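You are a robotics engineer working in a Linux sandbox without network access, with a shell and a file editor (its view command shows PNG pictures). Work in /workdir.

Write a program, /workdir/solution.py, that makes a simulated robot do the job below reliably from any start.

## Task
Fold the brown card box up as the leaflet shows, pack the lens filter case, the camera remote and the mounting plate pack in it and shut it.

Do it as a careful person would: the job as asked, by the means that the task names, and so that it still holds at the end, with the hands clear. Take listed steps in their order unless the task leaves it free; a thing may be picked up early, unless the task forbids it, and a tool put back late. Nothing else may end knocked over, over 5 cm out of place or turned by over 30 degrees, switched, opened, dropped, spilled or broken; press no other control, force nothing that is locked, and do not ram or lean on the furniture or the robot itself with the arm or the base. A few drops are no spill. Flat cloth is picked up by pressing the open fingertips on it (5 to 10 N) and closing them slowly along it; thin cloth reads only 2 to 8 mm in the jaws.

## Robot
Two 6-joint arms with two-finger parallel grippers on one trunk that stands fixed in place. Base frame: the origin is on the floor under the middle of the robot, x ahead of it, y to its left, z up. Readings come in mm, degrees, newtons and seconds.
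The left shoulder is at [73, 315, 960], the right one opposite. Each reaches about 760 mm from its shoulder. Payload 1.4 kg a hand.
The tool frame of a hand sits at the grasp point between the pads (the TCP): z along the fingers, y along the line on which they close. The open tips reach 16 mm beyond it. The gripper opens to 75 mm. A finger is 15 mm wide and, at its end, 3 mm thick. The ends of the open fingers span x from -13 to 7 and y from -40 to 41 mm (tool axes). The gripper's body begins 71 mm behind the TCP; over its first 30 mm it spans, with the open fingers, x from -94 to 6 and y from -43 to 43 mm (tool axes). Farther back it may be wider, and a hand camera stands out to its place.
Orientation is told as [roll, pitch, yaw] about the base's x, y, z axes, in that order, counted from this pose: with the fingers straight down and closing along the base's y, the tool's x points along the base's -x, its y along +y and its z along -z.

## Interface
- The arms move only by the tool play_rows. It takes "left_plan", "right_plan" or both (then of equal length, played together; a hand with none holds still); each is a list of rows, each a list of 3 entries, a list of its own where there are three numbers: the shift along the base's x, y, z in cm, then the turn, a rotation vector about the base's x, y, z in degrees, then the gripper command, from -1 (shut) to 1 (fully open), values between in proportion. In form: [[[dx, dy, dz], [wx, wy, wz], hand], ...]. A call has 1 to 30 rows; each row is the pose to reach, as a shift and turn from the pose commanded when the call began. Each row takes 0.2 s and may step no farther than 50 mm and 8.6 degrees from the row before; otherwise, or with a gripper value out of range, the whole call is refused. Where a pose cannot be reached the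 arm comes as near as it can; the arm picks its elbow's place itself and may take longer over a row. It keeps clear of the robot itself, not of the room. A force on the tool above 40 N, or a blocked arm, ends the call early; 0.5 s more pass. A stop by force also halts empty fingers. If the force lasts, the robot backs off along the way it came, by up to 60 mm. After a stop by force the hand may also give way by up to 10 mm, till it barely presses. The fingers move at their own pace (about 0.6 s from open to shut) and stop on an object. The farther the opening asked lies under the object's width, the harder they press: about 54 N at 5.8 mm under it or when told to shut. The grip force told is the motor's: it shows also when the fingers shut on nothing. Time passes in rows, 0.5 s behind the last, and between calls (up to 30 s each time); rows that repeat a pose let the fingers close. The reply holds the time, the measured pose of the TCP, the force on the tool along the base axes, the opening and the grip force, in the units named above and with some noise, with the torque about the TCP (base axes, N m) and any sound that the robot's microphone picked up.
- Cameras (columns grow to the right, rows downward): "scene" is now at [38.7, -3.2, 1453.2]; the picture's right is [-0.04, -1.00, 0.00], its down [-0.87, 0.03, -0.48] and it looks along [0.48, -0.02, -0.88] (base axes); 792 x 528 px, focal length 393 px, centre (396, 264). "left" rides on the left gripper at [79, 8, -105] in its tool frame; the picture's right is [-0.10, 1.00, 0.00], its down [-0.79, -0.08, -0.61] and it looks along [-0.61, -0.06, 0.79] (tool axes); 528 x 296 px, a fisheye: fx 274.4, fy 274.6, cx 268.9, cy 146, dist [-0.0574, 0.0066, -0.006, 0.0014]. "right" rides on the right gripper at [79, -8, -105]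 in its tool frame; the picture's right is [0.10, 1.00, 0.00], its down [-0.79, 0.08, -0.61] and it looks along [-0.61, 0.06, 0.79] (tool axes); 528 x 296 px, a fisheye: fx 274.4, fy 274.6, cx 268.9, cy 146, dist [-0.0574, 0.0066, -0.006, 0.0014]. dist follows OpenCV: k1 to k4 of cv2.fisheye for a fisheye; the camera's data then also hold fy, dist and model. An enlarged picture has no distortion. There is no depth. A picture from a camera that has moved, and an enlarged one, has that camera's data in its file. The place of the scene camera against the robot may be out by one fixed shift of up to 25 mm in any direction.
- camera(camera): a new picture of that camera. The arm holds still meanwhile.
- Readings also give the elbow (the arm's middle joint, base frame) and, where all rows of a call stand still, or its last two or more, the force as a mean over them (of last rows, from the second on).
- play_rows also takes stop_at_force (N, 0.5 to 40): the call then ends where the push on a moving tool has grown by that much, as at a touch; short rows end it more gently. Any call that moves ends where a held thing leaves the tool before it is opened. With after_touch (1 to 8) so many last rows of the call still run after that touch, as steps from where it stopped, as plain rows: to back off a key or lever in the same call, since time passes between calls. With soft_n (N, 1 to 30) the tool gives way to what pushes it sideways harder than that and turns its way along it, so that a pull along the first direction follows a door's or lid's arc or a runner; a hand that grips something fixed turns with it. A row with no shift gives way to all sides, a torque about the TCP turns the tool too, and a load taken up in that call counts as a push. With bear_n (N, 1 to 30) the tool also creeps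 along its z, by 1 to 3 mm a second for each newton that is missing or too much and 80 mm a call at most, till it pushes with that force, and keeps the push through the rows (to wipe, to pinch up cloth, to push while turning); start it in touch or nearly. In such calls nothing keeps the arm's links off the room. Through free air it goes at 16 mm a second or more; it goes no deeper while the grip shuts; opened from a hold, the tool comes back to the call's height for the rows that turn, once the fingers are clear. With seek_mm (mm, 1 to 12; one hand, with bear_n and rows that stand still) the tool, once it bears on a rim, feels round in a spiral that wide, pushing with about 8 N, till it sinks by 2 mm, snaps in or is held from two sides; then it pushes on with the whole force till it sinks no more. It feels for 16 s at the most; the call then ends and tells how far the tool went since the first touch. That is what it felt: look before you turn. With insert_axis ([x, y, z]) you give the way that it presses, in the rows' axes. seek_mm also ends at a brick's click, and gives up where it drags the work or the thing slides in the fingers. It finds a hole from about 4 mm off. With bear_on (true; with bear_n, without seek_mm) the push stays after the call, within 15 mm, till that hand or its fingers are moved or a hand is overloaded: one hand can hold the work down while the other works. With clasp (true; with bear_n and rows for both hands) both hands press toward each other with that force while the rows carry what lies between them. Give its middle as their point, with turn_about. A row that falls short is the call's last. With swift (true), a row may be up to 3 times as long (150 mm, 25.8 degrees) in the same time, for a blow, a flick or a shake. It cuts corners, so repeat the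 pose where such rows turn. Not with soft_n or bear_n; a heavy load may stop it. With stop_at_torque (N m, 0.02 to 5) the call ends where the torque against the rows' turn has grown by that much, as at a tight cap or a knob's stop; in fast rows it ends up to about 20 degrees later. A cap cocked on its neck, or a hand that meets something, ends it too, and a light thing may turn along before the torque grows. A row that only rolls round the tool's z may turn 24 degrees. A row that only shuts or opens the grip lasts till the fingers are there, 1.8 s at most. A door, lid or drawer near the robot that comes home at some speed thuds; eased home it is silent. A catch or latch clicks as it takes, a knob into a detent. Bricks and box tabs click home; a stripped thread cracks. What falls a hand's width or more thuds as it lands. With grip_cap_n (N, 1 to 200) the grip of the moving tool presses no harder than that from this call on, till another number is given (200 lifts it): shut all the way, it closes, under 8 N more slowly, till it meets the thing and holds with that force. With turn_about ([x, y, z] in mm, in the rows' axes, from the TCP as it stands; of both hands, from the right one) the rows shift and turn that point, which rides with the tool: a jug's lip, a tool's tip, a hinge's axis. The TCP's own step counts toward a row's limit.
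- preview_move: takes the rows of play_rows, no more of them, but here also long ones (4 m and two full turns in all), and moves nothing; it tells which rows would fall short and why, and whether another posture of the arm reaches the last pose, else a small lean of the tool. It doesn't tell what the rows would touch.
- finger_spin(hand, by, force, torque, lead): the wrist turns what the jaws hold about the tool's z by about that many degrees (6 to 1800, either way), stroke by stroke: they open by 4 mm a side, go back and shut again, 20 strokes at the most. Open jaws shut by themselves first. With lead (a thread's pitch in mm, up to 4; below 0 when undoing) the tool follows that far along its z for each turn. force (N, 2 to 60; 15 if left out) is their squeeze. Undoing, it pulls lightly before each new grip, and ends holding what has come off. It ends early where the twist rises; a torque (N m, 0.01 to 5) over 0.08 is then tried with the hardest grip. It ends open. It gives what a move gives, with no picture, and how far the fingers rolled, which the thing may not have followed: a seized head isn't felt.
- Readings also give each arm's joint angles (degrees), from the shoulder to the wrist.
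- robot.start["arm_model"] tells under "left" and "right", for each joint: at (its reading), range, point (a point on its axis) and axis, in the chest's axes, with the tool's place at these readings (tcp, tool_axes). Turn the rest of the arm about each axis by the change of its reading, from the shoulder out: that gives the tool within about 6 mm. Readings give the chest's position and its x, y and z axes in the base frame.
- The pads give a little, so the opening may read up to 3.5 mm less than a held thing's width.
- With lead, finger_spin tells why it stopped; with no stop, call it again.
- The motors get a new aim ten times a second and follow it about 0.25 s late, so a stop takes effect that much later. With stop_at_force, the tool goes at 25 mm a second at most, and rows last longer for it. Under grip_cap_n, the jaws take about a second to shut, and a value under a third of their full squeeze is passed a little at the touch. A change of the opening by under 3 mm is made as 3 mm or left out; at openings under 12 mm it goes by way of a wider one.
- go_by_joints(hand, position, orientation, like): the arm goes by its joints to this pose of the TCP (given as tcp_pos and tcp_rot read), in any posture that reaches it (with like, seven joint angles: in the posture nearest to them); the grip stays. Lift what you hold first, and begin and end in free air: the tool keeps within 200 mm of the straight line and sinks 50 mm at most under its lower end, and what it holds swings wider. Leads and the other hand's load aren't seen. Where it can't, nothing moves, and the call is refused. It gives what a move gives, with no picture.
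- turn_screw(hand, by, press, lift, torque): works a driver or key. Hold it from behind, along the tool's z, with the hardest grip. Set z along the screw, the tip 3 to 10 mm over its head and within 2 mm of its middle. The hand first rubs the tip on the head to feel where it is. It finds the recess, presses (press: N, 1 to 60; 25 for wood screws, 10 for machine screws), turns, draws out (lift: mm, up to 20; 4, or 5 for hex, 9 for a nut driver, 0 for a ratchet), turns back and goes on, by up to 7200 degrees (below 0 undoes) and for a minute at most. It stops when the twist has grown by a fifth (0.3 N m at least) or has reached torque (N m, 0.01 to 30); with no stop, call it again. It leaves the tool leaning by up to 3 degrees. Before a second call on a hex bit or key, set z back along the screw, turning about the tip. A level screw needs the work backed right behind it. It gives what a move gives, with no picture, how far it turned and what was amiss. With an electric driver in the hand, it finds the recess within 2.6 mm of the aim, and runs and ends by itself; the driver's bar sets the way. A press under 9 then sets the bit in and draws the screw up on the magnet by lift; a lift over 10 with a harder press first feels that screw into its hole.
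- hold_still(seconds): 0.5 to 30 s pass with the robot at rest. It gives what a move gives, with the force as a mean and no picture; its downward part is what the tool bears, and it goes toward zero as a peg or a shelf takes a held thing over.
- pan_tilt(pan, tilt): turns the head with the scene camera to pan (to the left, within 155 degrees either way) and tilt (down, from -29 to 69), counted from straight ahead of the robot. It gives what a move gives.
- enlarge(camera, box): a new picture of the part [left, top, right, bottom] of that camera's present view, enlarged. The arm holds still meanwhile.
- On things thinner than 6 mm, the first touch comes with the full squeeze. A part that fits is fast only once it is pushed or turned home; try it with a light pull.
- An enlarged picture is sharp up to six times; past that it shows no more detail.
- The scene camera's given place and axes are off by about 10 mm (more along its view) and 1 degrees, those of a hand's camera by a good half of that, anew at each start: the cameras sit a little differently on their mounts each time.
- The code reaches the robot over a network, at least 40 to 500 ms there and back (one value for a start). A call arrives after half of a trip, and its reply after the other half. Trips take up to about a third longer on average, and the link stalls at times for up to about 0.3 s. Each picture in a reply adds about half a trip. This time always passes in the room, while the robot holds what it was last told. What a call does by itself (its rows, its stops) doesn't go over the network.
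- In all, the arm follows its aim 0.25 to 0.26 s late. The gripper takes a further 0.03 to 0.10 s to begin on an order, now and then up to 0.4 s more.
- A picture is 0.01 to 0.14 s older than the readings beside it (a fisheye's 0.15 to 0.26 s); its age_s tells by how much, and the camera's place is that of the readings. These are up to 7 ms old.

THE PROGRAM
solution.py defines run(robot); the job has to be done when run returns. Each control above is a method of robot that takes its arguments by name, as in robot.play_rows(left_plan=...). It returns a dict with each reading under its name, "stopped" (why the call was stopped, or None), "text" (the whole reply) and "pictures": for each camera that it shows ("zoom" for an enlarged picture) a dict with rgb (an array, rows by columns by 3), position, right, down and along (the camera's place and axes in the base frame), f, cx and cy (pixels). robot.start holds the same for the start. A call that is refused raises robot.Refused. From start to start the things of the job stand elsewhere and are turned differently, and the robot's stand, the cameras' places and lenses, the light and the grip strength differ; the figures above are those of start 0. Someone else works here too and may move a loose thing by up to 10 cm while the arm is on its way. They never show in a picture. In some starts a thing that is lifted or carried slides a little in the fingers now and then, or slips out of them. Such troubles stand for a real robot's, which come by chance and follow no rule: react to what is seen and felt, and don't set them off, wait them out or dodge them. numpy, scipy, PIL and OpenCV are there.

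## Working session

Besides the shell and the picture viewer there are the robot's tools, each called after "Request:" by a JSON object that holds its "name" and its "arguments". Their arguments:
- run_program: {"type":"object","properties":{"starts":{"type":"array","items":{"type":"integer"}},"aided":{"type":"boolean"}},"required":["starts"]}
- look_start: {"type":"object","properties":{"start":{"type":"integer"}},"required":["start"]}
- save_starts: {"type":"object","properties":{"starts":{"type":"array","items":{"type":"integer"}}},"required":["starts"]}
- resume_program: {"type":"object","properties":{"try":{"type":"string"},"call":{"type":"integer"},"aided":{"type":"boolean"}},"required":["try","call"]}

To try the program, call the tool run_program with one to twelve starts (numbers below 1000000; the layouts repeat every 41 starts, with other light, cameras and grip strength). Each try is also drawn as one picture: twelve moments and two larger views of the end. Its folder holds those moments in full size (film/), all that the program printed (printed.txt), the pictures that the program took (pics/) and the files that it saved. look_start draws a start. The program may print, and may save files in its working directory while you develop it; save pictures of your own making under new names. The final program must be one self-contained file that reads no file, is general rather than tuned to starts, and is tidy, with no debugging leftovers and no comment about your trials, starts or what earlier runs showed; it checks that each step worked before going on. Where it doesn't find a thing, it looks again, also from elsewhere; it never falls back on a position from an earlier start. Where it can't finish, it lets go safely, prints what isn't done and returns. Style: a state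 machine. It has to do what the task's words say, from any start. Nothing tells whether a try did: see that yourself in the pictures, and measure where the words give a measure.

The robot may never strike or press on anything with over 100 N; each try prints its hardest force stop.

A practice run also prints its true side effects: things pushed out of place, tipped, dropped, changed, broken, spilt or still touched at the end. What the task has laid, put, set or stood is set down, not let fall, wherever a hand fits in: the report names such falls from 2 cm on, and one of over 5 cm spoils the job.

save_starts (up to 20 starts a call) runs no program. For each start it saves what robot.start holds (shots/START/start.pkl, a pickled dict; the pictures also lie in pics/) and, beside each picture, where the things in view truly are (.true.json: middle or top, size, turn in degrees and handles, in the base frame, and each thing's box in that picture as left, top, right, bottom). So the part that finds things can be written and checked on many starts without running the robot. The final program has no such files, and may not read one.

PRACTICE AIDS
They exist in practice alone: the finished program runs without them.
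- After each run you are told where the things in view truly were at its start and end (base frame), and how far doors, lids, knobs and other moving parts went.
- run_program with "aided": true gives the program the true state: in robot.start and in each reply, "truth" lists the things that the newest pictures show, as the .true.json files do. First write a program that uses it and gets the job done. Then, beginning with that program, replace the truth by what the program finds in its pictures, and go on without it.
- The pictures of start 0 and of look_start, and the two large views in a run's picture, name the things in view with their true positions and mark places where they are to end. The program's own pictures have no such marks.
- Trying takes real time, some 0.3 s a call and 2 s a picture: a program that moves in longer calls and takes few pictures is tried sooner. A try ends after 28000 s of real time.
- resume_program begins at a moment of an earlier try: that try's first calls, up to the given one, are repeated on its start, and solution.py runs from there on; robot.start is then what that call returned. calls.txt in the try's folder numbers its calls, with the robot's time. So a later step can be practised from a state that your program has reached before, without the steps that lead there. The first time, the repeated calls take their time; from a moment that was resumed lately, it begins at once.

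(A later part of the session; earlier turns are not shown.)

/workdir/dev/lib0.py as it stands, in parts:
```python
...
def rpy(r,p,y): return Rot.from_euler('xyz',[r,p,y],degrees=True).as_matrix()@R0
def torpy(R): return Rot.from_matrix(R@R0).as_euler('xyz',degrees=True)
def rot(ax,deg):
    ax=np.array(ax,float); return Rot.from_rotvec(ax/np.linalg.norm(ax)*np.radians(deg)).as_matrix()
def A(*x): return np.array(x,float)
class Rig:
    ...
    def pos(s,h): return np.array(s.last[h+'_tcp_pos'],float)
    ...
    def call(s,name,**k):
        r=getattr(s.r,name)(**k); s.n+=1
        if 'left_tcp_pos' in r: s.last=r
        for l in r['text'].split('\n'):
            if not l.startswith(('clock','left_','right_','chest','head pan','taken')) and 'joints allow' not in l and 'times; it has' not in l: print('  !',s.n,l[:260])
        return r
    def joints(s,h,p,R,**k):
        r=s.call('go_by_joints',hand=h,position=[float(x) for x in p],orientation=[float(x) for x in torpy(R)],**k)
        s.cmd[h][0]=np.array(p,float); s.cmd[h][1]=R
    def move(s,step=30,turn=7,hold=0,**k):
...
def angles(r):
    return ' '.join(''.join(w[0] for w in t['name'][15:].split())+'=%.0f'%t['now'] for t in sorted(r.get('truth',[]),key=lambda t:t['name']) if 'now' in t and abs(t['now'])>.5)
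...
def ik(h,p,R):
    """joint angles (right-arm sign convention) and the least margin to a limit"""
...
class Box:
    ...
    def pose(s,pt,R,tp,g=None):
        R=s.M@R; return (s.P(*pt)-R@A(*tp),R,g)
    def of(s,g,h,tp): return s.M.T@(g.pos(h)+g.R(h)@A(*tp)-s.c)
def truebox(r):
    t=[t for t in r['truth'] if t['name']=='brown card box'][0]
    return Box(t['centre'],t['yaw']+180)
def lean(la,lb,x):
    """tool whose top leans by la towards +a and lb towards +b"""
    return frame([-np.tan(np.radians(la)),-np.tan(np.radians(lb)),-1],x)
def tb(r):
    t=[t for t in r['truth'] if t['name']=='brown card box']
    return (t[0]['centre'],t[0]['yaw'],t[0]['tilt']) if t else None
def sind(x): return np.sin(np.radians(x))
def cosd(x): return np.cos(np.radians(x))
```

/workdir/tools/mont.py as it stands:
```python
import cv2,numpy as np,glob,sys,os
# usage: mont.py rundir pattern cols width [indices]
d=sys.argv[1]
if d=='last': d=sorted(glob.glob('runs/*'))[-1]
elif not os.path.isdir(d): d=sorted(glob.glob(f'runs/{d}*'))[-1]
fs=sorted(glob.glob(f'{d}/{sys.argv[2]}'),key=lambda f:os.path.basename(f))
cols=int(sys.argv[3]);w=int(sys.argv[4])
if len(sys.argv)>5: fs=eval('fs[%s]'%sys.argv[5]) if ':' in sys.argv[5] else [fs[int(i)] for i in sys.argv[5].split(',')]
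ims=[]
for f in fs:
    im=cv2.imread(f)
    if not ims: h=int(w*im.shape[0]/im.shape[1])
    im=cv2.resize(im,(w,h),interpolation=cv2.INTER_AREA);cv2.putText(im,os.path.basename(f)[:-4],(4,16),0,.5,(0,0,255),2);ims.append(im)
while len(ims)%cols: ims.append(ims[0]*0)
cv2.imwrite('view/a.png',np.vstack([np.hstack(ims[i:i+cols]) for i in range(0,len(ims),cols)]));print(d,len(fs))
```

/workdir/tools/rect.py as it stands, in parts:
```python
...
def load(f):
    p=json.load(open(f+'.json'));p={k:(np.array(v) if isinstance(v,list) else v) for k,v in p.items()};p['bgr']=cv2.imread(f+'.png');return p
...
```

```bash
cd /workdir; cat >> dev/lib0.py <<'E'
KP=A(80,80,80,10,10,10)
def chain(h,q):
    """joint points, joint axes, TCP, tool axes"""
    o=A(60,300 if h=='left' else -300,960); P=[];X=[]
    M=rot([0,0,1],q[0]); P.append(o);X.append(A(0,0,1))
    p=o+M@A(20,0,0); y=M[:,1]; P.append(p);X.append(y)
    M=M@rot([0,1,0],q[1]); p=p+M@A(0,0,264); P.append(p);X.append(y)
    M=M@rot([0,1,0],q[2]-90); p=p+M@A(245,0,60); P.append(p);X.append(y)
    M=M@rot([0,1,0],q[3]); p=p+M@A(74,0,0); P.append(p);X.append(M[:,2])
    M=M@rot([0,0,1],q[4]); P.append(p);X.append(M[:,0])
    M=M@rot([1,0,0],q[5]); R=M@np.array([[0,0,1.],[0,1,0],[-1,0,0]])
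    return np.array(P),np.array(X),p+R@A(44,0,166.3),R
def push(h,pose,tp,F):
    """the pose to command so that the tool point tp, held at the pose, pushes with F"""
    p,R=pose[:2]; q=ik(h,p,R)[0]; P,X,_,_=chain(h,q)
    tau=np.cross(X,p+R@A(*tp)-P)@A(*F)/1000
    _,_,p,R=chain(h,q+np.degrees(tau/KP))
    return (p,R)+tuple(pose[2:])
E
sed -i "s/'chest','head pan','taken'/'chest','head pan','taken','stops so far'/" dev/lib0.py
cat > /tmp/t.py <<'E'
exec(open('dev/lib0.py').read())
import glob
log=pickle.load(open(glob.glob('runs/010*/**/log.pkl',recursive=True)[0],'rb'))
np.set_printoptions(precision=2)
D=[];T=[]
for p,R,r in log:
    q=ik('right',p,R)[0]; m=A(*r['joint angles'])[[0,1,3,4,5,6]]; m[4]=90-m[4]
    P,X,t,Rm=chain('right',m)
    if not D: print(t,r['tcp_pos'],torpy(Rm),r['tcp_rot'])
    tau=np.cross(X,t-P)@A(*r['ft_force'])/1000+X@A(*r['ft_torque'])
    D.append(np.radians(m-q));T.append(tau)
D=np.array(D);T=np.array(T)
k=(D*T).sum(0)/(D*D).sum(0);print(k,(T-k*D).std(0),np.degrees(D).std(0))
for p,R in (([400,-100,760],rpy(0,0,0)),([330,0,756],lean(-20,-30,[0,-1,0])),([330,0,756],lean(0,-14,[0,-1,0]))):
    p=A(*p);print([ (push('right',(p,R),(0,0,16),F)[0]-p) for F in np.eye(3)])
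E
python3 /tmp/t.py
```

```text
[ 319.41 -401.    835.66] [319.3, -400.8, 835.4] [-0.57  0.19 -0.  ] [-0.6, 0.2, 0.0]
[41.32 70.57 82.24 11.04 11.28  8.16] [0.26 0.64 0.48 0.36 0.14 0.05] [0.34 1.2  0.6  2.92 0.67 0.45]
[array([7.87, 1.39, 0.71]), array([1.38, 5.85, 0.78]), array([0.56, 0.67, 2.33])]
[array([6.2 , 1.27, 3.46]), array([1.31, 7.1 , 3.71]), array([3.36, 3.64, 4.05])]
[array([7.07, 1.88, 1.74]), array([1.9 , 7.32, 1.9 ]), array([1.59, 1.8 , 2.44])]
```

```bash
cd /workdir; cat > dev/e2.py <<'E'
def run(robot):
    g=Rig(robot); B=truebox(robot.start)
    RL=lean(0,30,[0,1,0]); T0=(0,0,16)
    H=(10,70)
    p,R,_=B.pose((*H,80),RL,T0); g.joints('left',p,R)
    RR=lean(-20,-25,[0,-1,0])
    sy=np.sign((RR@A(0,1,0))[0]); TF=(0,-sy*37.5,16); b=-25
    def pr(pt,F=(0,0,0),gr=None): return push('right',B.pose(pt,RR,TF,gr),TF,B.M@A(*F))
    def pl(pt,F=(0,0,0),gr=None): return push('left',B.pose(pt,RL,T0,gr),T0,B.M@A(*F))
    p,R,_=B.pose((-168,b,60),RR,TF); g.joints('right',p,R)
    g.move(left=[pl((*H,80),gr=-1),pl((*H,5)),pl((*H,5),(0,0,-10))],right=[pr((-168,b,60),gr=1),pr((-168,b,10)),pr((-168,b,3),(0,0,-3))],step=20)
    print('hold',B.of(g,'left',T0),g.F('left'),B.of(g,'right',TF),g.F('right'))
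    z0=B.of(g,'right',TF)[2]
    r=g.move(right=[pr((-168,b,z0),(0,0,-.7)),pr((-150,b,z0),(3.5,0,-.7))],step=5)
    q=B.of(g,'right',TF);print(q,g.F('right'),tb(r),angles(r))
    r=g.call('camera',camera='right')
    rad=-q[0]-91.6
    for th in(7,15,30,45,60,75,90,105,120):
        N=3.5 if th<20 else 2
        F=A(N*cosd(th)+sind(th),0,cosd(th)-N*sind(th))
        r=g.move(right=[pr((-91.6-(rad-min(th/3,10))*cosd(th),b,z0+(rad-min(th/3,10))*sind(th)),F if th<20 else A(1.5,0,0))],step=5)
        print(th,B.of(g,'right',TF),g.F('right'),tb(r),angles(r))
        if th in(30,90,120): r=g.call('camera',camera='right')
    r=g.move(right=[pr((-130,b,60)),pr((-130,b,100))],step=10)
    r=g.call('camera',camera='right'); print(angles(r))
    r=g.call('hold_still',seconds=10); print(angles(r))
E
cat dev/lib0.py dev/e2.py > solution.py
```

```text
(no output)
```

Request:
{"name": "run_program", "arguments": {"starts": [36], "aided": true}}

```text
start 36: the program ran to its end; ended at 32 s after 20 calls; force stops 0; side effects: gear box is still touched; picture: runs/011_start36/film.png
truly, at the start (base frame, mm): brown card box middle [486.0, 35.0, 741.0], turned -176.0 degrees; lens filter case middle [496.0, 339.0, 748.0], turned 142.0 degrees; brown card box inside top [486.0, 33.0, 743.0], turned -176.0 degrees; camera remote middle [614.0, 335.0, 748.0], turned 13.0 degrees; mounting plate pack middle [561.0, -392.0, 748.0], turned 38.0 degrees; brown card box right back ear middle [373.0, -90.0, 741.0], turned to 0.0 degrees (shut 90.0, open 0.0); brown card box right side middle [365.0, 27.0, 741.0], turned to -0.0 degrees (shut 90.0, open 0.0); brown card box right lid wing middle [392.0, -213.0, 741.0], turned to 0.0 degrees (shut 90.0, open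 0.0); brown card box back wall middle [494.0, -86.0, 741.0], turned to -0.0 degrees (shut 90.0, open 0.0); brown card box right front ear middle [358.0, 145.0, 741.0], turned to -0.0 degrees (shut 90.0, open 0.0); brown card box lid middle [502.0, -202.0, 741.0], turned to 0.0 degrees (shut 90.0, open 0.0); brown card box front wall middle [479.0, 156.0, 741.0], turned to -0.0 degrees (shut 90.0, open 0.0); brown card box lid flap middle [509.0, -313.0, 741.0], turned to 0.0 degrees (shut 90.0, open 0.0); brown card box wall top middle [476.0, 189.0, 741.0], turned to -0.0 degrees (shut 90.0, open 0.0); brown card box inner wall middle [474.0, 221.0, 741.0], turned to -0.0 degrees (shut 90.0, open 0.0); brown card box left back ear middle [615.0, -75.0, 741.0], turned to 0.0 degrees (shut 90.0, open 0.0)
truly, at the end (base frame, mm): brown card box middle [486.0, 35.0, 741.0], turned -176.0 degrees; lens filter case middle [496.0, 339.0, 748.0], turned 142.0 degrees; brown card box inside top [486.0, 33.0, 743.0], turned -176.0 degrees; camera remote middle [614.0, 335.0, 748.0], turned 13.0 degrees; mounting plate pack middle [561.0, -392.0, 748.0], turned 38.0 degrees; brown card box front wall middle [479.0, 156.0, 741.0], turned to 0.0 degrees (shut 90.0, open 0.0); brown card box wall top middle [476.0, 189.0, 742.0], turned to -0.0 degrees (shut 90.0, open 0.0); brown card box inner wall middle [474.0, 221.0, 742.0], turned to -0.0 degrees (shut 90.0, open 0.0); brown card box left front ear middle [600.0, 160.0, 741.0], turned to 0.0 degrees (shut 90.0, open 0.0); brown card box right side middle [365.0, 27.0, 741.0], turned to 0.0 degrees (shut 90.0, open 0.0); brown card box right front ear middle [358.0, 145.0, 741.0], turned to 0.0 degrees (shut 90.0, open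 0.0); brown card box left side middle [607.0, 43.0, 741.0], turned to 0.0 degrees (shut 90.0, open 0.0); brown card box right back ear middle [373.0, -90.0, 742.0], turned to -0.0 degrees (shut 90.0, open 0.0); brown card box back wall middle [494.0, -86.0, 741.0], turned to -0.0 degrees (shut 90.0, open 0.0); brown card box left back ear middle [615.0, -75.0, 742.0], turned to -0.0 degrees (shut 90.0, open 0.0); brown card box right lid wing middle [392.0, -213.0, 741.0], turned to -0.0 degrees (shut 90.0, open 0.0)
truly, parts that move: brown card box right back ear turns from 90 (shut) to 0 (open) degrees: 0 at the start, 0 to 0 on the way, -0 at the end; brown card box right side turns from 90 (shut) to 0 (open) degrees: -0 at the start, -0 to -0 on the way, 0 at the end; brown card box right lid wing turns from 90 (shut) to 0 (open) degrees: 0 at the start, 0 to 0 on the way, -0 at the end; brown card box back wall turns from 90 (shut) to 0 (open) degrees: -0 at the start, -0 to -0 on the way, -0 at the end; brown card box right front ear turns from 90 (shut) to 0 (open) degrees: -0 at the start, -0 to -0 on the way, 0 at the end; brown card box lid turns from 90 (shut) to 0 (open) degrees: 0 at the start, 0 to 0 on the way, -0 at the end; brown card box front wall turns from 90 (shut) to 0 (open) degrees: -0 at the start, -0 to -0 on the way, 0 at the end; brown card box lid flap turns from 90 (shut) to 0 (open) degrees: 0 at the start, 0 to 0 on the way, 0 at the end
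hold [ 7.6 71.4  4.5] [-0.7 -0.9 10.2] [-171.1  -29.4    3.9] [-0.2 -1.1  7.1]
[-127.9  -20.5   14.5] [ 0.   0.4 -1. ] ([486.0, 35.0, 741.0], -176.0, 0) 
7 [-95.3 -17.9  25.5] [-2.5 -1.6  0.9] ([486.0, 35.0, 741.0], -176.0, 0) 
15 [-92.7 -20.3  26.9] [-0.9 -2.6 -0.1] ([486.0, 35.0, 741.0], -176.0, 0) 
30 [-101.6  -21.7   24.2] [-0.5 -0.3 -0.1] ([486.0, 35.0, 741.0], -176.0, 0) 
45 [-99.  -22.8  27.2] [-1.4  0.5 -0.6] ([486.0, 35.0, 741.0], -176.0, 0) 
60 [-93.1 -23.5  31.7] [-0.7 -0.8 -0.6] ([486.0, 35.0, 741.0], -176.0, 0) 
75 [-86.5 -22.7  36.4] [-1.2 -0.8 -0.7] ([486.0, 35.0, 741.0], -176.0, 0) 
90 [-79.8 -23.   37.1] [-2.3 -1.5  0. ] ([486.0, 35.0, 741.0], -176.0, 0) 
105 [-73.  -23.3  36.6] [-1.7 -1.3 -0.2] ([486.0, 35.0, 741.0], -176.0, 0) 
120 [-66.8 -22.9  33.6] [-2.3 -0.6  0.3] ([486.0, 35.0, 741.0], -176.0, 0)
```

```bash
cd /workdir; python3 tools/mont.py last 'pics/*right.png' 3 480 1:7
```

```text
runs/011_start36 5
```

View /workdir/view/a.png

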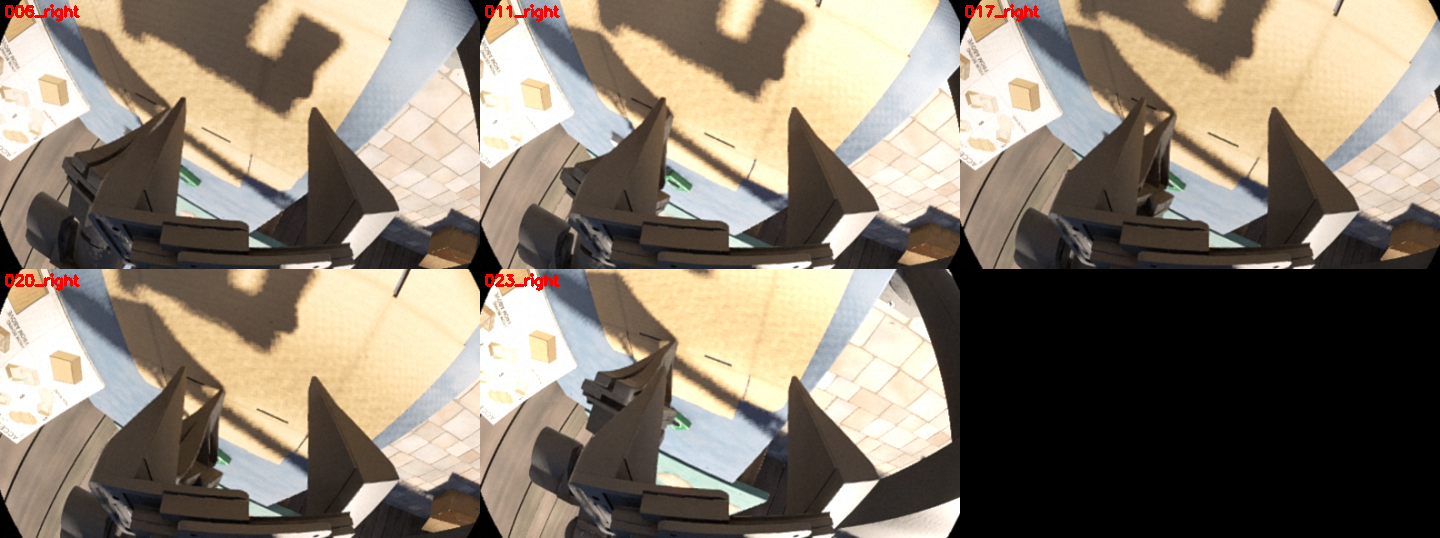

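```bash
cd /workdir; cat > /tmp/t.py <<'E'
exec(open('dev/lib0.py').read())
np.set_printoptions(precision=1)
for name,x,TF,xs,d in(('near open',330,(0,37.5,16),[0,-1,0],1),('near shut straight',330,(0,0,16),[1,-.6,0],1),('far open',480,(0,-37.5,16),[0,-1,0],-1),('far shut straight',480,(0,0,16),[-1,0,0],-1)):
  for lb in(0,-15,-30):
    o=[]
    for la in(-20,-10,0,10,20):
        R=lean(la,lb,xs); tf=A(*TF)
        if 'open' in name and (R@tf-R@A(0,0,16))[0]*d>0: tf[1]*=-1
        p=A(x,0,740)-R@tf; p2,R2=push('right',(p,R),tf,(d*.1,0,0)); v=(p2+R2@tf-p-R@tf)*10
        o.append('%d: %s m%d'%(la,v,ik('right',p,R)[1]))
    print(name,lb,' | '.join(o))
E
python3 /tmp/t.py
```

```text
near open 0 -20: [6.3 1.7 1.8] m60 | -10: [6.9 1.7 1.1] m50 | 0: [7.1 1.6 0.3] m38 | 10: [ 6.9  1.2 -0.6] m25 | 20: [ 6.3  0.7 -1.4] m9
near open -15 -20: [6.9 1.9 2.5] m62 | -10: [7.6 2.  1.8] m69 | 0: [7.9 1.9 0.9] m57 | 10: [ 7.7  1.6 -0.1] m44 | 20: [ 7.   1.2 -1. ] m29
near open -30 -20: [7.6 1.7 3.1] m49 | -10: [8.2 1.8 2.4] m57 | 0: [8.4 1.8 1.4] m65 | 10: [8.1 1.6 0.4] m58 | 20: [ 7.3  1.3 -0.5] m47
near shut straight 0 -20: [4.8 1.3 2.7] m30 | -10: [5.7 1.7 2.5] m27 | 0: [6.5 1.9 1.9] m23 | 10: [7.  1.9 1.2] m19 | 20: [7.1 1.8 0.3] m16
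near shut straight -15 -20: [5.2 1.2 3.3] m27 | -10: [6.3 1.7 3.2] m23 | 0: [7.1 2.  2.7] m18 | 10: [7.6 2.1 1.9] m14 | 20: [7.7 2.  0.9] m10
near shut straight -30 -20: [5.7 1.  3.8] m23 | -10: [6.7 1.4 3.7] m18 | 0: [7.5 1.7 3.3] m14 | 10: [7.9 1.9 2.6] m8 | 20: [7.9 1.9 1.7] m3
far open 0 -20: [-5.9 -1.1 -3.6] m58 | -10: [-6.8 -1.2 -3.2] m42 | 0: [-7.4 -1.1 -2.4] m20 | 10: [-115.   -90.   -11.7] m-14 | 20: [-398.8 -302.   -31. ] m-49
far open -15 -20: [-6.6 -1.  -4.5] m67 | -10: [-7.6 -1.2 -4.1] m61 | 0: [-8.3 -1.2 -3.2] m45 | 10: [-8.5 -1.1 -2.1] m24 | 20: [-138.   -87.1  -13.1] m-15
far open -30 -20: [-7.1 -0.5 -5.2] m64 | -10: [-8.1 -0.7 -4.7] m64 | 0: [-8.7 -0.9 -3.9] m62 | 10: [-8.9 -0.9 -2.8] m44 | 20: [-8.5 -0.8 -1.5] m19
far shut straight 0 -20: [-7.9 -1.1 -2.9] m50 | -10: [-8.  -0.9 -1.9] m19 | 0: [-154.5  -95.6  -12.5] m-17 | 10: [-469.7 -281.   -23.4] m-54 | 20: [-783.8 -446.1   -8.9] m-89
far shut straight -15 -20: [-8.4 -0.7 -3.5] m67 | -10: [-8.5 -0.6 -2.4] m51 | 0: [-8.1 -0.4 -1.3] m16 | 10: [-209.  -104.6   -8.7] m-22 | 20: [-557.8 -274.3   -4.1] m-61
far shut straight -30 -20: [-8.4 -0.  -3.5] m71 | -10: [-8.3 -0.1 -2.6] m65 | 0: [-7.9 -0.  -1.6] m44 | 10: [-7.   0.1 -0.7] m5 | 20: [-313.1 -130.5    4.6] m-33
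```

```bash
cd /workdir; cat > dev/e2.py <<'E'
def run(robot):
    g=Rig(robot); B=truebox(robot.start)
    RL=lean(0,30,[0,1,0]); T0=(0,0,16)
    H=(10,70)
    p,R,_=B.pose((*H,80),RL,T0); g.joints('left',p,R)
    RR=lean(-10,-15,[0,-1,0])
    sy=np.sign((RR@A(0,1,0))[0]); TF=(0,-sy*37.5,16); b=-40
    def pr(pt,F=(0,0,0),gr=None): return push('right',B.pose(pt,RR,TF,gr),TF,B.M@A(*F))
    def pl(pt,F=(0,0,0),gr=None): return push('left',B.pose(pt,RL,T0,gr),T0,B.M@A(*F))
    p,R,_=B.pose((-163,b,60),RR,TF); g.joints('right',p,R)
    g.move(left=[pl((*H,80),gr=-1),pl((*H,5)),pl((*H,5),(0,0,-10))],right=[pr((-163,b,60),gr=1),pr((-163,b,10)),pr((-163,b,3),(0,0,-2))],step=20)
    print('hold',B.of(g,'left',T0),g.F('left'),B.of(g,'right',TF),g.F('right'))
    z0=B.of(g,'right',TF)[2]
    for i in range(5):
        q=B.of(g,'right',TF)
        r=g.move(right=[pr((q[0],b,z0),(3,0,-1.5))],step=5)
        print(B.of(g,'right',TF),g.F('right'),tb(r),angles(r))
        if B.of(g,'right',TF)[0]-q[0]<1: break
    r=g.call('camera',camera='right')
    q=B.of(g,'right',TF);rad=-q[0]-91.6
    for th in(3,7,15,30,45,60,75,90,105,120):
        F=A(3.5,0,1) if th<20 else A(2,0,0)
        r=g.move(right=[pr((-91.6-(rad-min(th/3,10))*cosd(th),b,z0+(rad-min(th/3,10))*sind(th)),F)],step=5)
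        print(th,B.of(g,'right',TF),g.F('right'),tb(r),angles(r))
        if th in(30,120): r=g.call('camera',camera='right')
        if th==15 and not angles(r): return
    r=g.move(right=[pr((-130,b,60)),pr((-130,b,100))],step=10); print(angles(r))
    r=g.call('hold_still',seconds=5); print(angles(r))
E
cat dev/lib0.py dev/e2.py > solution.py
```

```text
(no output)
```

Request:
{"name": "run_program", "arguments": {"starts": [36], "aided": true}}

```text
start 36: the program ran to its end; ended at 29 s after 21 calls; force stops 0; side effects: gear box is still touched; picture: runs/012_start36/film.png
truly, at the start (base frame, mm): brown card box middle [486.0, 35.0, 741.0], turned -176.0 degrees; lens filter case middle [496.0, 339.0, 748.0], turned 142.0 degrees; brown card box inside top [486.0, 33.0, 743.0], turned -176.0 degrees; camera remote middle [614.0, 335.0, 748.0], turned 13.0 degrees; mounting plate pack middle [561.0, -392.0, 748.0], turned 38.0 degrees; brown card box right back ear middle [373.0, -90.0, 741.0], turned to 0.0 degrees (shut 90.0, open 0.0); brown card box right side middle [365.0, 27.0, 741.0], turned to -0.0 degrees (shut 90.0, open 0.0); brown card box right lid wing middle [392.0, -213.0, 741.0], turned to 0.0 degrees (shut 90.0, open 0.0); brown card box back wall middle [494.0, -86.0, 741.0], turned to -0.0 degrees (shut 90.0, open 0.0); brown card box right front ear middle [358.0, 145.0, 741.0], turned to -0.0 degrees (shut 90.0, open 0.0); brown card box lid middle [502.0, -202.0, 741.0], turned to 0.0 degrees (shut 90.0, open 0.0); brown card box front wall middle [479.0, 156.0, 741.0], turned to -0.0 degrees (shut 90.0, open 0.0); brown card box lid flap middle [509.0, -313.0, 741.0], turned to 0.0 degrees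 (shut 90.0, open 0.0); brown card box wall top middle [476.0, 189.0, 741.0], turned to -0.0 degrees (shut 90.0, open 0.0); brown card box inner wall middle [474.0, 221.0, 741.0], turned to -0.0 degrees (shut 90.0, open 0.0); brown card box left back ear middle [615.0, -75.0, 741.0], turned to 0.0 degrees (shut 90.0, open 0.0)
truly, at the end (base frame, mm): brown card box middle [490.0, 35.0, 741.0], turned -175.0 degrees; lens filter case middle [496.0, 339.0, 748.0], turned 142.0 degrees; brown card box inside top [490.0, 33.0, 743.0], turned -175.0 degrees; camera remote middle [614.0, 335.0, 748.0], turned 13.0 degrees; mounting plate pack middle [561.0, -392.0, 748.0], turned 38.0 degrees; brown card box front wall middle [479.0, 156.0, 742.0], turned to 0.0 degrees (shut 90.0, open 0.0); brown card box wall top middle [476.0, 188.0, 742.0], turned to -0.0 degrees (shut 90.0, open 0.0); brown card box inner wall middle [473.0, 221.0, 742.0], turned to -0.0 degrees (shut 90.0, open 0.0); brown card box left front ear middle [600.0, 163.0, 742.0], turned to 0.0 degrees (shut 90.0, open 0.0); brown card box right side middle [370.0, 24.0, 742.0], turned to 0.9 degrees (shut 90.0, open 0.0); brown card box right front ear middle [359.0, 141.0, 742.0], turned to 0.0 degrees (shut 90.0, open 0.0); brown card box right back ear middle [381.0, -93.0, 742.0], turned to 0.0 degrees (shut 90.0, open 0.0); brown card box left side middle [611.0, 46.0, 742.0], turned to 0.0 degrees (shut 90.0, open 0.0); brown card box back wall middle [501.0, -86.0, 742.0], turned to 0.0 degrees (shut 90.0, open 0.0); brown card box right lid wing middle [403.0, -215.0, 742.0], turned to 0.0 degrees (shut 90.0, open 0.0); brown card box left back ear middle [622.0, -71.0, 742.0], turned to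 0.0 degrees (shut 90.0, open 0.0)
truly, parts that move: brown card box right back ear turns from 90 (shut) to 0 (open) degrees: 0 at the start, 0 to 0 on the way, 0 at the end; brown card box right side turns from 90 (shut) to 0 (open) degrees: -0 at the start, -0 to 2.9 on the way, 0.9 at the end; brown card box right lid wing turns from 90 (shut) to 0 (open) degrees: 0 at the start, 0 to 0 on the way, 0 at the end; brown card box back wall turns from 90 (shut) to 0 (open) degrees: -0 at the start, -0.1 to -0 on the way, 0 at the end; brown card box right front ear turns from 90 (shut) to 0 (open) degrees: -0 at the start, -0 to -0 on the way, 0 at the end; brown card box lid turns from 90 (shut) to 0 (open) degrees: 0 at the start, 0 to 0 on the way, -0 at the end; brown card box front wall turns from 90 (shut) to 0 (open) degrees: -0 at the start, -0 to -0 on the way, 0 at the end; brown card box lid flap turns from 90 (shut) to 0 (open) degrees: 0 at the start, 0 to 0 on the way, 0 at the end
hold [ 7.5 69.9  4.8] [ 1.3 -1.4  9.8] [-164.3  -42.6    3. ] [-0.6 -1.6  2.4]
[-151.5  -39.3    4.1] [-1.4 -2.1  0.2] ([486.0, 35.0, 741.0], -176.0, 0) 
[-150.1  -39.7    3.4] [-3.8 -0.9  0.5] ([486.0, 35.0, 741.0], -176.0, 0) 
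[-149.8  -39.8    3.6] [-3.5 -1.4 -0.4] ([486.0, 35.0, 741.0], -176.0, 0) 
3 [-147.1  -41.6    5.5] [-2.8 -0.7 -1.2] ([488.0, 35.0, 741.0], -176.0, 0) rs=1
7 [-146.2  -42.5    7.2] [-2.   0.9 -3.3] ([489.0, 35.0, 742.0], -175.0, 0) rs=3
15 [-120.6  -33.4   22.7] [ 0.2  0.6 -0.4] ([490.0, 35.0, 741.0], -175.0, 0) rs=1
30 [-116.9  -36.    30.8] [ 1.   1.3 -0.4] ([490.0, 35.0, 741.0], -175.0, 0) rs=1
45 [-110.5  -36.8   39.7] [ 0.  -0.7 -0.6] ([490.0, 35.0, 741.0], -175.0, 0) rs=1
60 [-100.   -37.1   50.6] [-3.6 -2.6  0.3] ([490.0, 35.0, 741.0], -175.0, 0) rs=1
75 [-88.2 -37.   55.7] [-1.3 -0.3 -0.1] ([490.0, 35.0, 741.0], -175.0, 0) rs=1
90 [-76.  -37.2  57.2] [-3.1 -2.5 -0.9] ([490.0, 35.0, 741.0], -175.0, 0) rs=1
105 [-63.9 -37.1  54.9] [-1.1 -1.2  0.5] ([490.0, 35.0, 741.0], -175.0, 0) rs=1
120 [-50.9 -38.2  51.3] [-2.9 -2.8  0.3] ([490.0, 35.0, 741.0], -175.0, 0) rs=1
rs=1
rs=1
```

```bash
cd /workdir; cat >> dev/lib0.py <<'E'
def force(g,h,tp):
    """force that the joint springs put on the tool point"""
    qc=ik(h,*g.cmd[h][:2])[0]; q=ik(h,g.pos(h),g.R(h))[0]; P,X,p,R=chain(h,q)
    J=np.cross(X,p+R@A(*tp)-P)/1000; w=1/A(.5,.7,.6,.12,.1,.05)
    return np.linalg.lstsq(J*w[:,None],np.radians(qc-q)*KP*w,rcond=None)[0]
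E
cat > dev/e2.py <<'E'
def run(robot):
    g=Rig(robot); B=truebox(robot.start)
    RL=lean(0,30,[0,1,0]); T0=(0,0,16)
    H=(-10,55)
    p,R,_=B.pose((*H,80),RL,T0); g.joints('left',p,R)
    RR=lean(-10,-15,[0,-1,0])
    sy=np.sign((RR@A(0,1,0))[0]); TF=(0,-sy*37.5,16); b=-40
    def pr(pt,F=(0,0,0),gr=None): return push('right',B.pose(pt,RR,TF,gr),TF,B.M@A(*F))
    def pl(pt,F=(0,0,0),gr=None): return push('left',B.pose(pt,RL,T0,gr),T0,B.M@A(*F))
    def st(t,r): print(t,B.of(g,'right',TF),B.M.T@force(g,'right',TF),B.of(g,'left',T0),tb(r),angles(r))
    p,R,_=B.pose((-163,b,60),RR,TF); g.joints('right',p,R)
    r=g.move(left=[pl((*H,80),gr=-1),pl((*H,5)),pl((*H,5),(0,0,-18))],right=[pr((-163,b,60),gr=1),pr((-163,b,10)),pr((-163,b,3),(0,0,-2))],step=20)
    z0=B.of(g,'right',TF)[2]
    for i in range(5):
        q=B.of(g,'right',TF)
        r=g.move(right=[pr((q[0],b,z0),(3,0,-1.5))],step=5)
        if B.of(g,'right',TF)[0]-q[0]<1.5: break
    q=B.of(g,'right',TF);rad=-q[0]-91.6
    r=g.move(right=[pr((q[0],b,z0),(7,0,-1))],left=[pl((*H,5),(-3,0,-18))],step=7); st(0,r)
    for th in(4,8,15,22):
        r=g.move(right=[pr((-91.6-rad*cosd(th),b,z0+rad*sind(th)),(7,0,2.5))],step=3); st(th,r)
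    r=g.move(right=[pr((-91.6-rad*cosd(th),b,z0+rad*sind(th)),(0,0,0)),pr((-165,b,20))],left=[pl((*H,5),(0,0,-18))],step=7); st('off',r)
    r=g.call('camera',camera='right')
    r=g.move(right=[pr((-165,b,5)),pr((-145,b,5))],step=7); st('under',r)
    for th in(30,45,60,75,90,105,120):
        r=g.move(right=[pr((-91.6-45*cosd(th),b,z0+45*sind(th)),(2*sind(th),0,2*cosd(th)))],step=5); st(th,r)
        if th in(120,): r=g.call('camera',camera='right')
    r=g.move(right=[pr((-130,b,60)),pr((-130,b,100))],step=10); print(angles(r))
    r=g.call('hold_still',seconds=5); print(angles(r))
E
cat dev/lib0.py dev/e2.py > solution.py
```

```text
(no output)
```

Request:
{"name": "run_program", "arguments": {"starts": [36], "aided": true}}

```text
start 36: the program ran to its end; ended at 39 s after 23 calls; force stops 0; side effects: gear box is still touched; picture: runs/013_start36/film.png
truly, at the start (base frame, mm): brown card box middle [486.0, 35.0, 741.0], turned -176.0 degrees; lens filter case middle [496.0, 339.0, 748.0], turned 142.0 degrees; brown card box inside top [486.0, 33.0, 743.0], turned -176.0 degrees; camera remote middle [614.0, 335.0, 748.0], turned 13.0 degrees; mounting plate pack middle [561.0, -392.0, 748.0], turned 38.0 degrees; brown card box right back ear middle [373.0, -90.0, 741.0], turned to 0.0 degrees (shut 90.0, open 0.0); brown card box right side middle [365.0, 27.0, 741.0], turned to -0.0 degrees (shut 90.0, open 0.0); brown card box right lid wing middle [392.0, -213.0, 741.0], turned to 0.0 degrees (shut 90.0, open 0.0); brown card box back wall middle [494.0, -86.0, 741.0], turned to -0.0 degrees (shut 90.0, open 0.0); brown card box right front ear middle [358.0, 145.0, 741.0], turned to -0.0 degrees (shut 90.0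, open 0.0); brown card box lid middle [502.0, -202.0, 741.0], turned to 0.0 degrees (shut 90.0, open 0.0); brown card box front wall middle [479.0, 156.0, 741.0], turned to -0.0 degrees (shut 90.0, open 0.0); brown card box lid flap middle [509.0, -313.0, 741.0], turned to 0.0 degrees (shut 90.0, open 0.0); brown card box wall top middle [476.0, 189.0, 741.0], turned to -0.0 degrees (shut 90.0, open 0.0); brown card box inner wall middle [474.0, 221.0, 741.0], turned to -0.0 degrees (shut 90.0, open 0.0); brown card box left back ear middle [615.0, -75.0, 741.0], turned to 0.0 degrees (shut 90.0, open 0.0)
truly, at the end (base frame, mm): brown card box middle [496.0, 41.0, 741.0], turned -175.0 degrees; lens filter case middle [496.0, 339.0, 748.0], turned 142.0 degrees; brown card box inside top [496.0, 39.0, 743.0], turned -175.0 degrees; camera remote middle [614.0, 335.0, 748.0], turned 13.0 degrees; mounting plate pack middle [561.0, -392.0, 748.0], turned 38.0 degrees; brown card box front wall middle [485.0, 162.0, 741.0], turned to 0.0 degrees (shut 90.0, open 0.0); brown card box wall top middle [482.0, 195.0, 742.0], turned to -0.0 degrees (shut 90.0, open 0.0); brown card box inner wall middle [480.0, 227.0, 742.0], turned to -0.0 degrees (shut 90.0, open 0.0); brown card box right front ear middle [365.0, 148.0, 742.0], turned to 0.0 degrees (shut 90.0, open 0.0); brown card box right side middle [375.0, 31.0, 742.0], turned to 0.1 degrees (shut 90.0, open 0.0); brown card box right back ear middle [385.0, -86.0, 742.0], turned to 0.0 degrees (shut 90.0, open 0.0); brown card box left front ear middle [606.0, 169.0, 742.0], turned to 0.0 degrees (shut 90.0, open 0.0); brown card box left side middle [616.0, 51.0, 742.0], turned to 0.2 degrees (shut 90.0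, open 0.0); brown card box back wall middle [506.0, -80.0, 741.0], turned to 0.0 degrees (shut 90.0, open 0.0); brown card box right lid wing middle [406.0, -208.0, 742.0], turned to 0.1 degrees (shut 90.0, open 0.0); brown card box left back ear middle [626.0, -66.0, 742.0], turned to 0.0 degrees (shut 90.0, open 0.0)
truly, parts that move: brown card box right back ear turns from 90 (shut) to 0 (open) degrees: 0 at the start, 0 to 0 on the way, 0 at the end; brown card box right side turns from 90 (shut) to 0 (open) degrees: -0 at the start, -0 to 10.4 on the way, 0.1 at the end; brown card box right lid wing turns from 90 (shut) to 0 (open) degrees: 0 at the start, 0 to 0.1 on the way, 0.1 at the end; brown card box back wall turns from 90 (shut) to 0 (open) degrees: -0 at the start, -0 to -0 on the way, 0 at the end; brown card box right front ear turns from 90 (shut) to 0 (open) degrees: -0 at the start, -0 to -0 on the way, 0 at the end; brown card box lid turns from 90 (shut) to 0 (open) degrees: 0 at the start, 0 to 0 on the way, -0 at the end; brown card box front wall turns from 90 (shut) to 0 (open) degrees: -0 at the start, -0 to -0 on the way, 0 at the end; brown card box lid flap turns from 90 (shut) to 0 (open) degrees: 0 at the start, 0 to 0 on the way, 0 at the end
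0 [-146.9  -39.2    4.2] [ 6.7  0.  -1.2] [-16.8  55.6   2.5] ([487.0, 35.0, 741.0], -176.0, 0) 
4 [-144.8  -40.8    7. ] [6.3 0.2 2.9] [-16.3  55.9   2.4] ([489.0, 36.0, 741.0], -175.0, 0) rs=3
8 [-144.4  -40.9    9.9] [ 6.1 -0.   3.6] [-16.2  55.9   2.4] ([489.0, 36.0, 741.0], -175.0, 0) rs=6
15 [-143.5  -41.1   15.2] [ 6.  -0.3  4.5] [-16.2  56.    2.4] ([489.0, 36.0, 741.0], -175.0, 0) rs=10
22 [-91.1 -25.5  47.5] [ 0.6 -0.5  0.8] [-16.1  56.    2.4] ([489.0, 36.0, 741.0], -175.0, 0) 
off [-165.3  -41.8   18.5] [-0.1  0.2  0.4] [-12.6  57.6   3.3] ([489.0, 36.0, 741.0], -175.0, 0) 
under [-144.9  -39.2    5.9] [-0.1 -0.1 -0.1] [-12.6  57.6   3.3] ([489.0, 36.0, 741.0], -175.0, 0) 
30 [-132.6  -41.3   23.4] [0.7 0.4 2.6] [-12.6  57.6   3.3] ([489.0, 36.0, 741.0], -175.0, 0) 
45 [-132.9  -44.5   30. ] [1.7 0.7 2.9] [-12.6  57.6   3.4] ([489.0, 36.0, 741.0], -175.0, 0) 
60 [-133.1  -48.9   35.7] [2.7 1.5 2.6] [-12.7  57.5   3.4] ([489.0, 36.0, 741.0], -175.0, 0) 
75 [-132.5  -51.2   39.9] [3.7 2.1 1.9] [-13.3  56.3   3.4] ([489.0, 36.0, 741.0], -175.0, 0) 
90 [-130.5  -53.2   43.9] [4.4 2.8 0.4] [-13.5  55.8   3.4] ([489.0, 36.0, 741.0], -175.0, 0) 
105 [-127.2  -53.1   46.9] [ 5.2  3.5 -2.4] [-10.3  58.    3.4] ([492.0, 38.0, 741.0], -175.0, 0) 
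120 [-122.6  -51.    46.3] [ 5.4  3.5 -3.7] [-5.4 61.2  3.3] ([496.0, 41.0, 741.0], -175.0, 0)
```

```bash
cd /workdir; cat > dev/e2.py <<'E'
def ang(r,n): return [t['now'] for t in r['truth'] if t['name']=='brown card box '+n][0]
def run(robot):
    g=Rig(robot); B=truebox(robot.start)
    RL=lean(0,42,[0,1,0]); T0=(0,0,16)
    H=(-10,70)
    p,R,_=B.pose((*H,80),RL,T0); g.joints('left',p,R)
    RR=lean(-10,-25,[0,-1,0])
    sy=np.sign((RR@A(0,1,0))[0]); TF=(0,-sy*37.5,16); b=-45
    def pr(pt,F=(0,0,0),gr=None): return push('right',B.pose(pt,RR,TF,gr),TF,B.M@A(*F))
    def pl(pt,F=(0,0,0),gr=None): return push('left',B.pose(pt,RL,T0,gr),T0,B.M@A(*F))
    def st(t,r):
        F=B.M.T@force(g,'right',TF); th=ang(r,'right side')
        print(t,B.of(g,'right',TF),F,'T %.1f N %.1f'%(F[0]*sind(th)+F[2]*cosd(th),F[0]*cosd(th)-F[2]*sind(th)),tb(r),th)
        return th
    p,R,_=B.pose((-163,b,60),RR,TF); g.joints('right',p,R)
    r=g.move(left=[pl((*H,80),gr=-1),pl((*H,5)),pl((*H,5),(0,0,-20))],right=[pr((-163,b,60),gr=1),pr((-163,b,10)),pr((-163,b,3),(0,0,-2))],step=20)
    z0=B.of(g,'right',TF)[2]
    for i in range(5):
        q=B.of(g,'right',TF)
        r=g.move(right=[pr((q[0],b,z0),(3,0,-1.8))],step=5)
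        if B.of(g,'right',TF)[0]-q[0]<1.5: break
    q=B.of(g,'right',TF);rad=-q[0]-91.6
    r=g.move(right=[pr((q[0],b,z0),(11,0,-1))],left=[pl((*H,5),(-6,0,-20))],step=10); st(0,r)
    for th in(6,12,18,24,32,40,50,60,70,80,90):
        T=min(.35*th,5); N=11 if th<45 else 8
        r=g.move(right=[pr((-91.6-rad*cosd(th),b,z0+rad*sind(th)),(N*cosd(th)+T*sind(th),0,T*cosd(th)-N*sind(th)))],step=6)
        if st(th,r)<th-25: break
    q=B.of(g,'right',TF)
    r=g.move(right=[pr(q),pr((-175,b,q[2]+10))],left=[pl((*H,5),(0,0,-20))],step=10); st('off',r)
    r=g.call('hold_still',seconds=5); st('wait',r)
    r=g.call('camera',camera='right')
E
cat dev/lib0.py dev/e2.py > solution.py
```

```text
(no output)
```

Request:
{"name": "run_program", "arguments": {"starts": [36], "aided": true}}

```text
start 36: the program ran to its end; ended at 27 s after 15 calls; force stops 0; side effects: gear box is still touched; picture: runs/014_start36/film.png
truly, at the start (base frame, mm): brown card box middle [486.0, 35.0, 741.0], turned -176.0 degrees; lens filter case middle [496.0, 339.0, 748.0], turned 142.0 degrees; brown card box inside top [486.0, 33.0, 743.0], turned -176.0 degrees; camera remote middle [614.0, 335.0, 748.0], turned 13.0 degrees; mounting plate pack middle [561.0, -392.0, 748.0], turned 38.0 degrees; brown card box right back ear middle [373.0, -90.0, 741.0], turned to 0.0 degrees (shut 90.0, open 0.0); brown card box right side middle [365.0, 27.0, 741.0], turned to -0.0 degrees (shut 90.0, open 0.0); brown card box right lid wing middle [392.0, -213.0, 741.0], turned to 0.0 degrees (shut 90.0, open 0.0); brown card box back wall middle [494.0, -86.0, 741.0], turned to -0.0 degrees (shut 90.0, open 0.0); brown card box right front ear middle [358.0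, 145.0, 741.0], turned to -0.0 degrees (shut 90.0, open 0.0); brown card box lid middle [502.0, -202.0, 741.0], turned to 0.0 degrees (shut 90.0, open 0.0); brown card box front wall middle [479.0, 156.0, 741.0], turned to -0.0 degrees (shut 90.0, open 0.0); brown card box lid flap middle [509.0, -313.0, 741.0], turned to 0.0 degrees (shut 90.0, open 0.0); brown card box wall top middle [476.0, 189.0, 741.0], turned to -0.0 degrees (shut 90.0, open 0.0); brown card box inner wall middle [474.0, 221.0, 741.0], turned to -0.0 degrees (shut 90.0, open 0.0); brown card box left back ear middle [615.0, -75.0, 741.0], turned to 0.0 degrees (shut 90.0, open 0.0)
truly, at the end (base frame, mm): brown card box middle [498.0, 40.0, 741.0], turned -169.0 degrees; lens filter case middle [496.0, 339.0, 748.0], turned 142.0 degrees; brown card box inside top [498.0, 39.0, 743.0], turned -169.0 degrees; camera remote middle [614.0, 335.0, 748.0], turned 13.0 degrees; mounting plate pack middle [561.0, -392.0, 748.0], turned 38.0 degrees; brown card box front wall middle [475.0, 159.0, 742.0], turned to 0.1 degrees (shut 90.0, open 0.0); brown card box wall top middle [468.0, 192.0, 742.0], turned to -0.0 degrees (shut 90.0, open 0.0); brown card box inner wall middle [462.0, 223.0, 742.0], turned to -0.0 degrees (shut 90.0, open 0.0); brown card box right side middle [379.0, 17.0, 741.0], turned to 0.0 degrees (shut 90.0, open 0.0); brown card box right front ear middle [357.0, 133.0, 742.0], turned to 0.1 degrees (shut 90.0, open 0.0); brown card box right back ear middle [401.0, -98.0, 742.0], turned to 0.0 degrees (shut 90.0, open 0.0); brown card box left front ear middle [594.0, 179.0, 742.0], turned to 0.1 degrees (shut 90.0, open 0.0); brown card box left side middle [617.0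, 63.0, 742.0], turned to 0.2 degrees (shut 90.0, open 0.0); brown card box back wall middle [521.0, -79.0, 742.0], turned to 0.1 degrees (shut 90.0, open 0.0); brown card box right lid wing middle [435.0, -217.0, 742.0], turned to 0.1 degrees (shut 90.0, open 0.0); brown card box left back ear middle [639.0, -52.0, 742.0], turned to 0.0 degrees (shut 90.0, open 0.0)
truly, parts that move: brown card box right back ear turns from 90 (shut) to 0 (open) degrees: 0 at the start, 0 to 0 on the way, 0 at the end; brown card box right side turns from 90 (shut) to 0 (open) degrees: -0 at the start, -0 to -0 on the way, 0 at the end; brown card box right lid wing turns from 90 (shut) to 0 (open) degrees: 0 at the start, 0 to 0.1 on the way, 0.1 at the end; brown card box back wall turns from 90 (shut) to 0 (open) degrees: -0 at the start, -0 to 0.1 on the way, 0.1 at the end; brown card box right front ear turns from 90 (shut) to 0 (open) degrees: -0 at the start, -0 to 0.1 on the way, 0.1 at the end; brown card box lid turns from 90 (shut) to 0 (open) degrees: 0 at the start, -0.1 to 0 on the way, -0.1 at the end; brown card box front wall turns from 90 (shut) to 0 (open) degrees: -0 at the start, -0 to 0.1 on the way, 0.1 at the end; brown card box lid flap turns from 90 (shut) to 0 (open) degrees: 0 at the start, 0 to 0 on the way, 0 at the end
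0 [-73.4 -36.9  31.5] [ 1.2 -0.5  1. ] T 1.0 N 1.2 ([498.0, 40.0, 741.0], -169.0, 0) 0.0
6 [-58.5 -29.3  49.3] [-0.5 -0.7  1.8] T 1.8 N -0.5 ([498.0, 40.0, 741.0], -169.0, 0) 0.0
12 [-50.6 -27.6  61.8] [-0.5 -0.5  1.5] T 1.5 N -0.5 ([498.0, 40.0, 741.0], -169.0, 0) 0.0
18 [-46.8 -28.8  67.3] [-0.8 -0.8  1.9] T 1.9 N -0.8 ([498.0, 40.0, 741.0], -169.0, 0) 0.0
24 [-47.8 -31.1  68.2] [-0.9 -0.9  2. ] T 2.0 N -0.9 ([498.0, 40.0, 741.0], -169.0, 0) 0.0
32 [-48.5 -34.8  69.1] [-1.  -1.1  2. ] T 2.0 N -1.0 ([498.0, 40.0, 741.0], -169.0, 0) 0.0
off [-174.8  -47.    77.3] [-0.1  0.1  0.4] T 0.4 N -0.1 ([498.0, 40.0, 741.0], -169.0, 0) 0.0
wait [-175.2  -47.1   77.2] [-0.   0.1  0.5] T 0.5 N -0.0 ([498.0, 40.0, 741.0], -169.0, 0) 0.0
```

```bash
cd /workdir; cat >> dev/lib0.py <<'E'
def ang(r,n): return ([t['now'] for t in r['truth'] if t['name']=='brown card box '+n]+[None])[0]
def cmdopen(w): return float(np.clip(w/37.5-1,-1,1))
E
cat > dev/e4.py <<'E'
def run(robot):
    g=Rig(robot); B=truebox(robot.start); h='right'
    g.joints('left',[250,520,1000],rpy(0,0,0))
    Rb=lean(0,-14,[0,-1,0]); sy=np.sign((Rb@A(0,1,0))[0]); b=0
    def pose(a,z,phi,w,F=(0,0,0),at=None,gr=None):
        R=rot([0,1,0],phi)@Rb; T1=(0,sy*w/2,16)
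        return push(h,B.pose((a,b,z),R,T1,gr),T1 if at is None else (0,sy*at,16),B.M@A(*F))
    def st(t,r):
        w=r['right_opening']; R=B.M.T@g.R(h)
        print(t,B.of(g,h,(0,sy*w/2,16)),B.of(g,h,(0,-sy*w/2,16)),'phi %.1f'%np.degrees(np.arcsin(-sy*R[2,1])),'w',w,'gf',r['right_grasp_force'],r['right_ft_force'],r['right_ft_torque'],tb(r),ang(r,'right side'))
    a1=-82
    p,R,_=pose(a1,60,-3,75); g.joints(h,p,R)
    r=g.move(right=[pose(a1,8,-3,75,gr=1),pose(a1,4,-3,75,(0,0,-14),at=10)],step=15); st('down',r)
    z=B.of(g,h,(0,sy*37.5,16))[2]
    r=g.move(right=[(None,None,-1)],grip_cap_n=7,hold=5); st('shut',r)
    g.call('camera',camera='right')
    for phi in(3,8,14,20,28,36):
        w=r['right_opening']
        r=g.move(right=[pose(a1,z,phi,w,(0,0,-14))],turn=3,grip_cap_n=12); st(phi,r)
    g.call('camera',camera='right')
    w=r['right_opening']
    r=g.move(right=[pose(a1,z,phi,w,(0,0,-14),gr=1)],hold=3); st('open',r)
    r=g.move(right=[pose(a1,z+10,phi,75,gr=1),pose(a1,z+70,0,75)]); st('up',r)
    r=g.call('hold_still',seconds=5); st('wait',r)
E
cat dev/lib0.py dev/e4.py > solution.py
```

```text
(no output)
```

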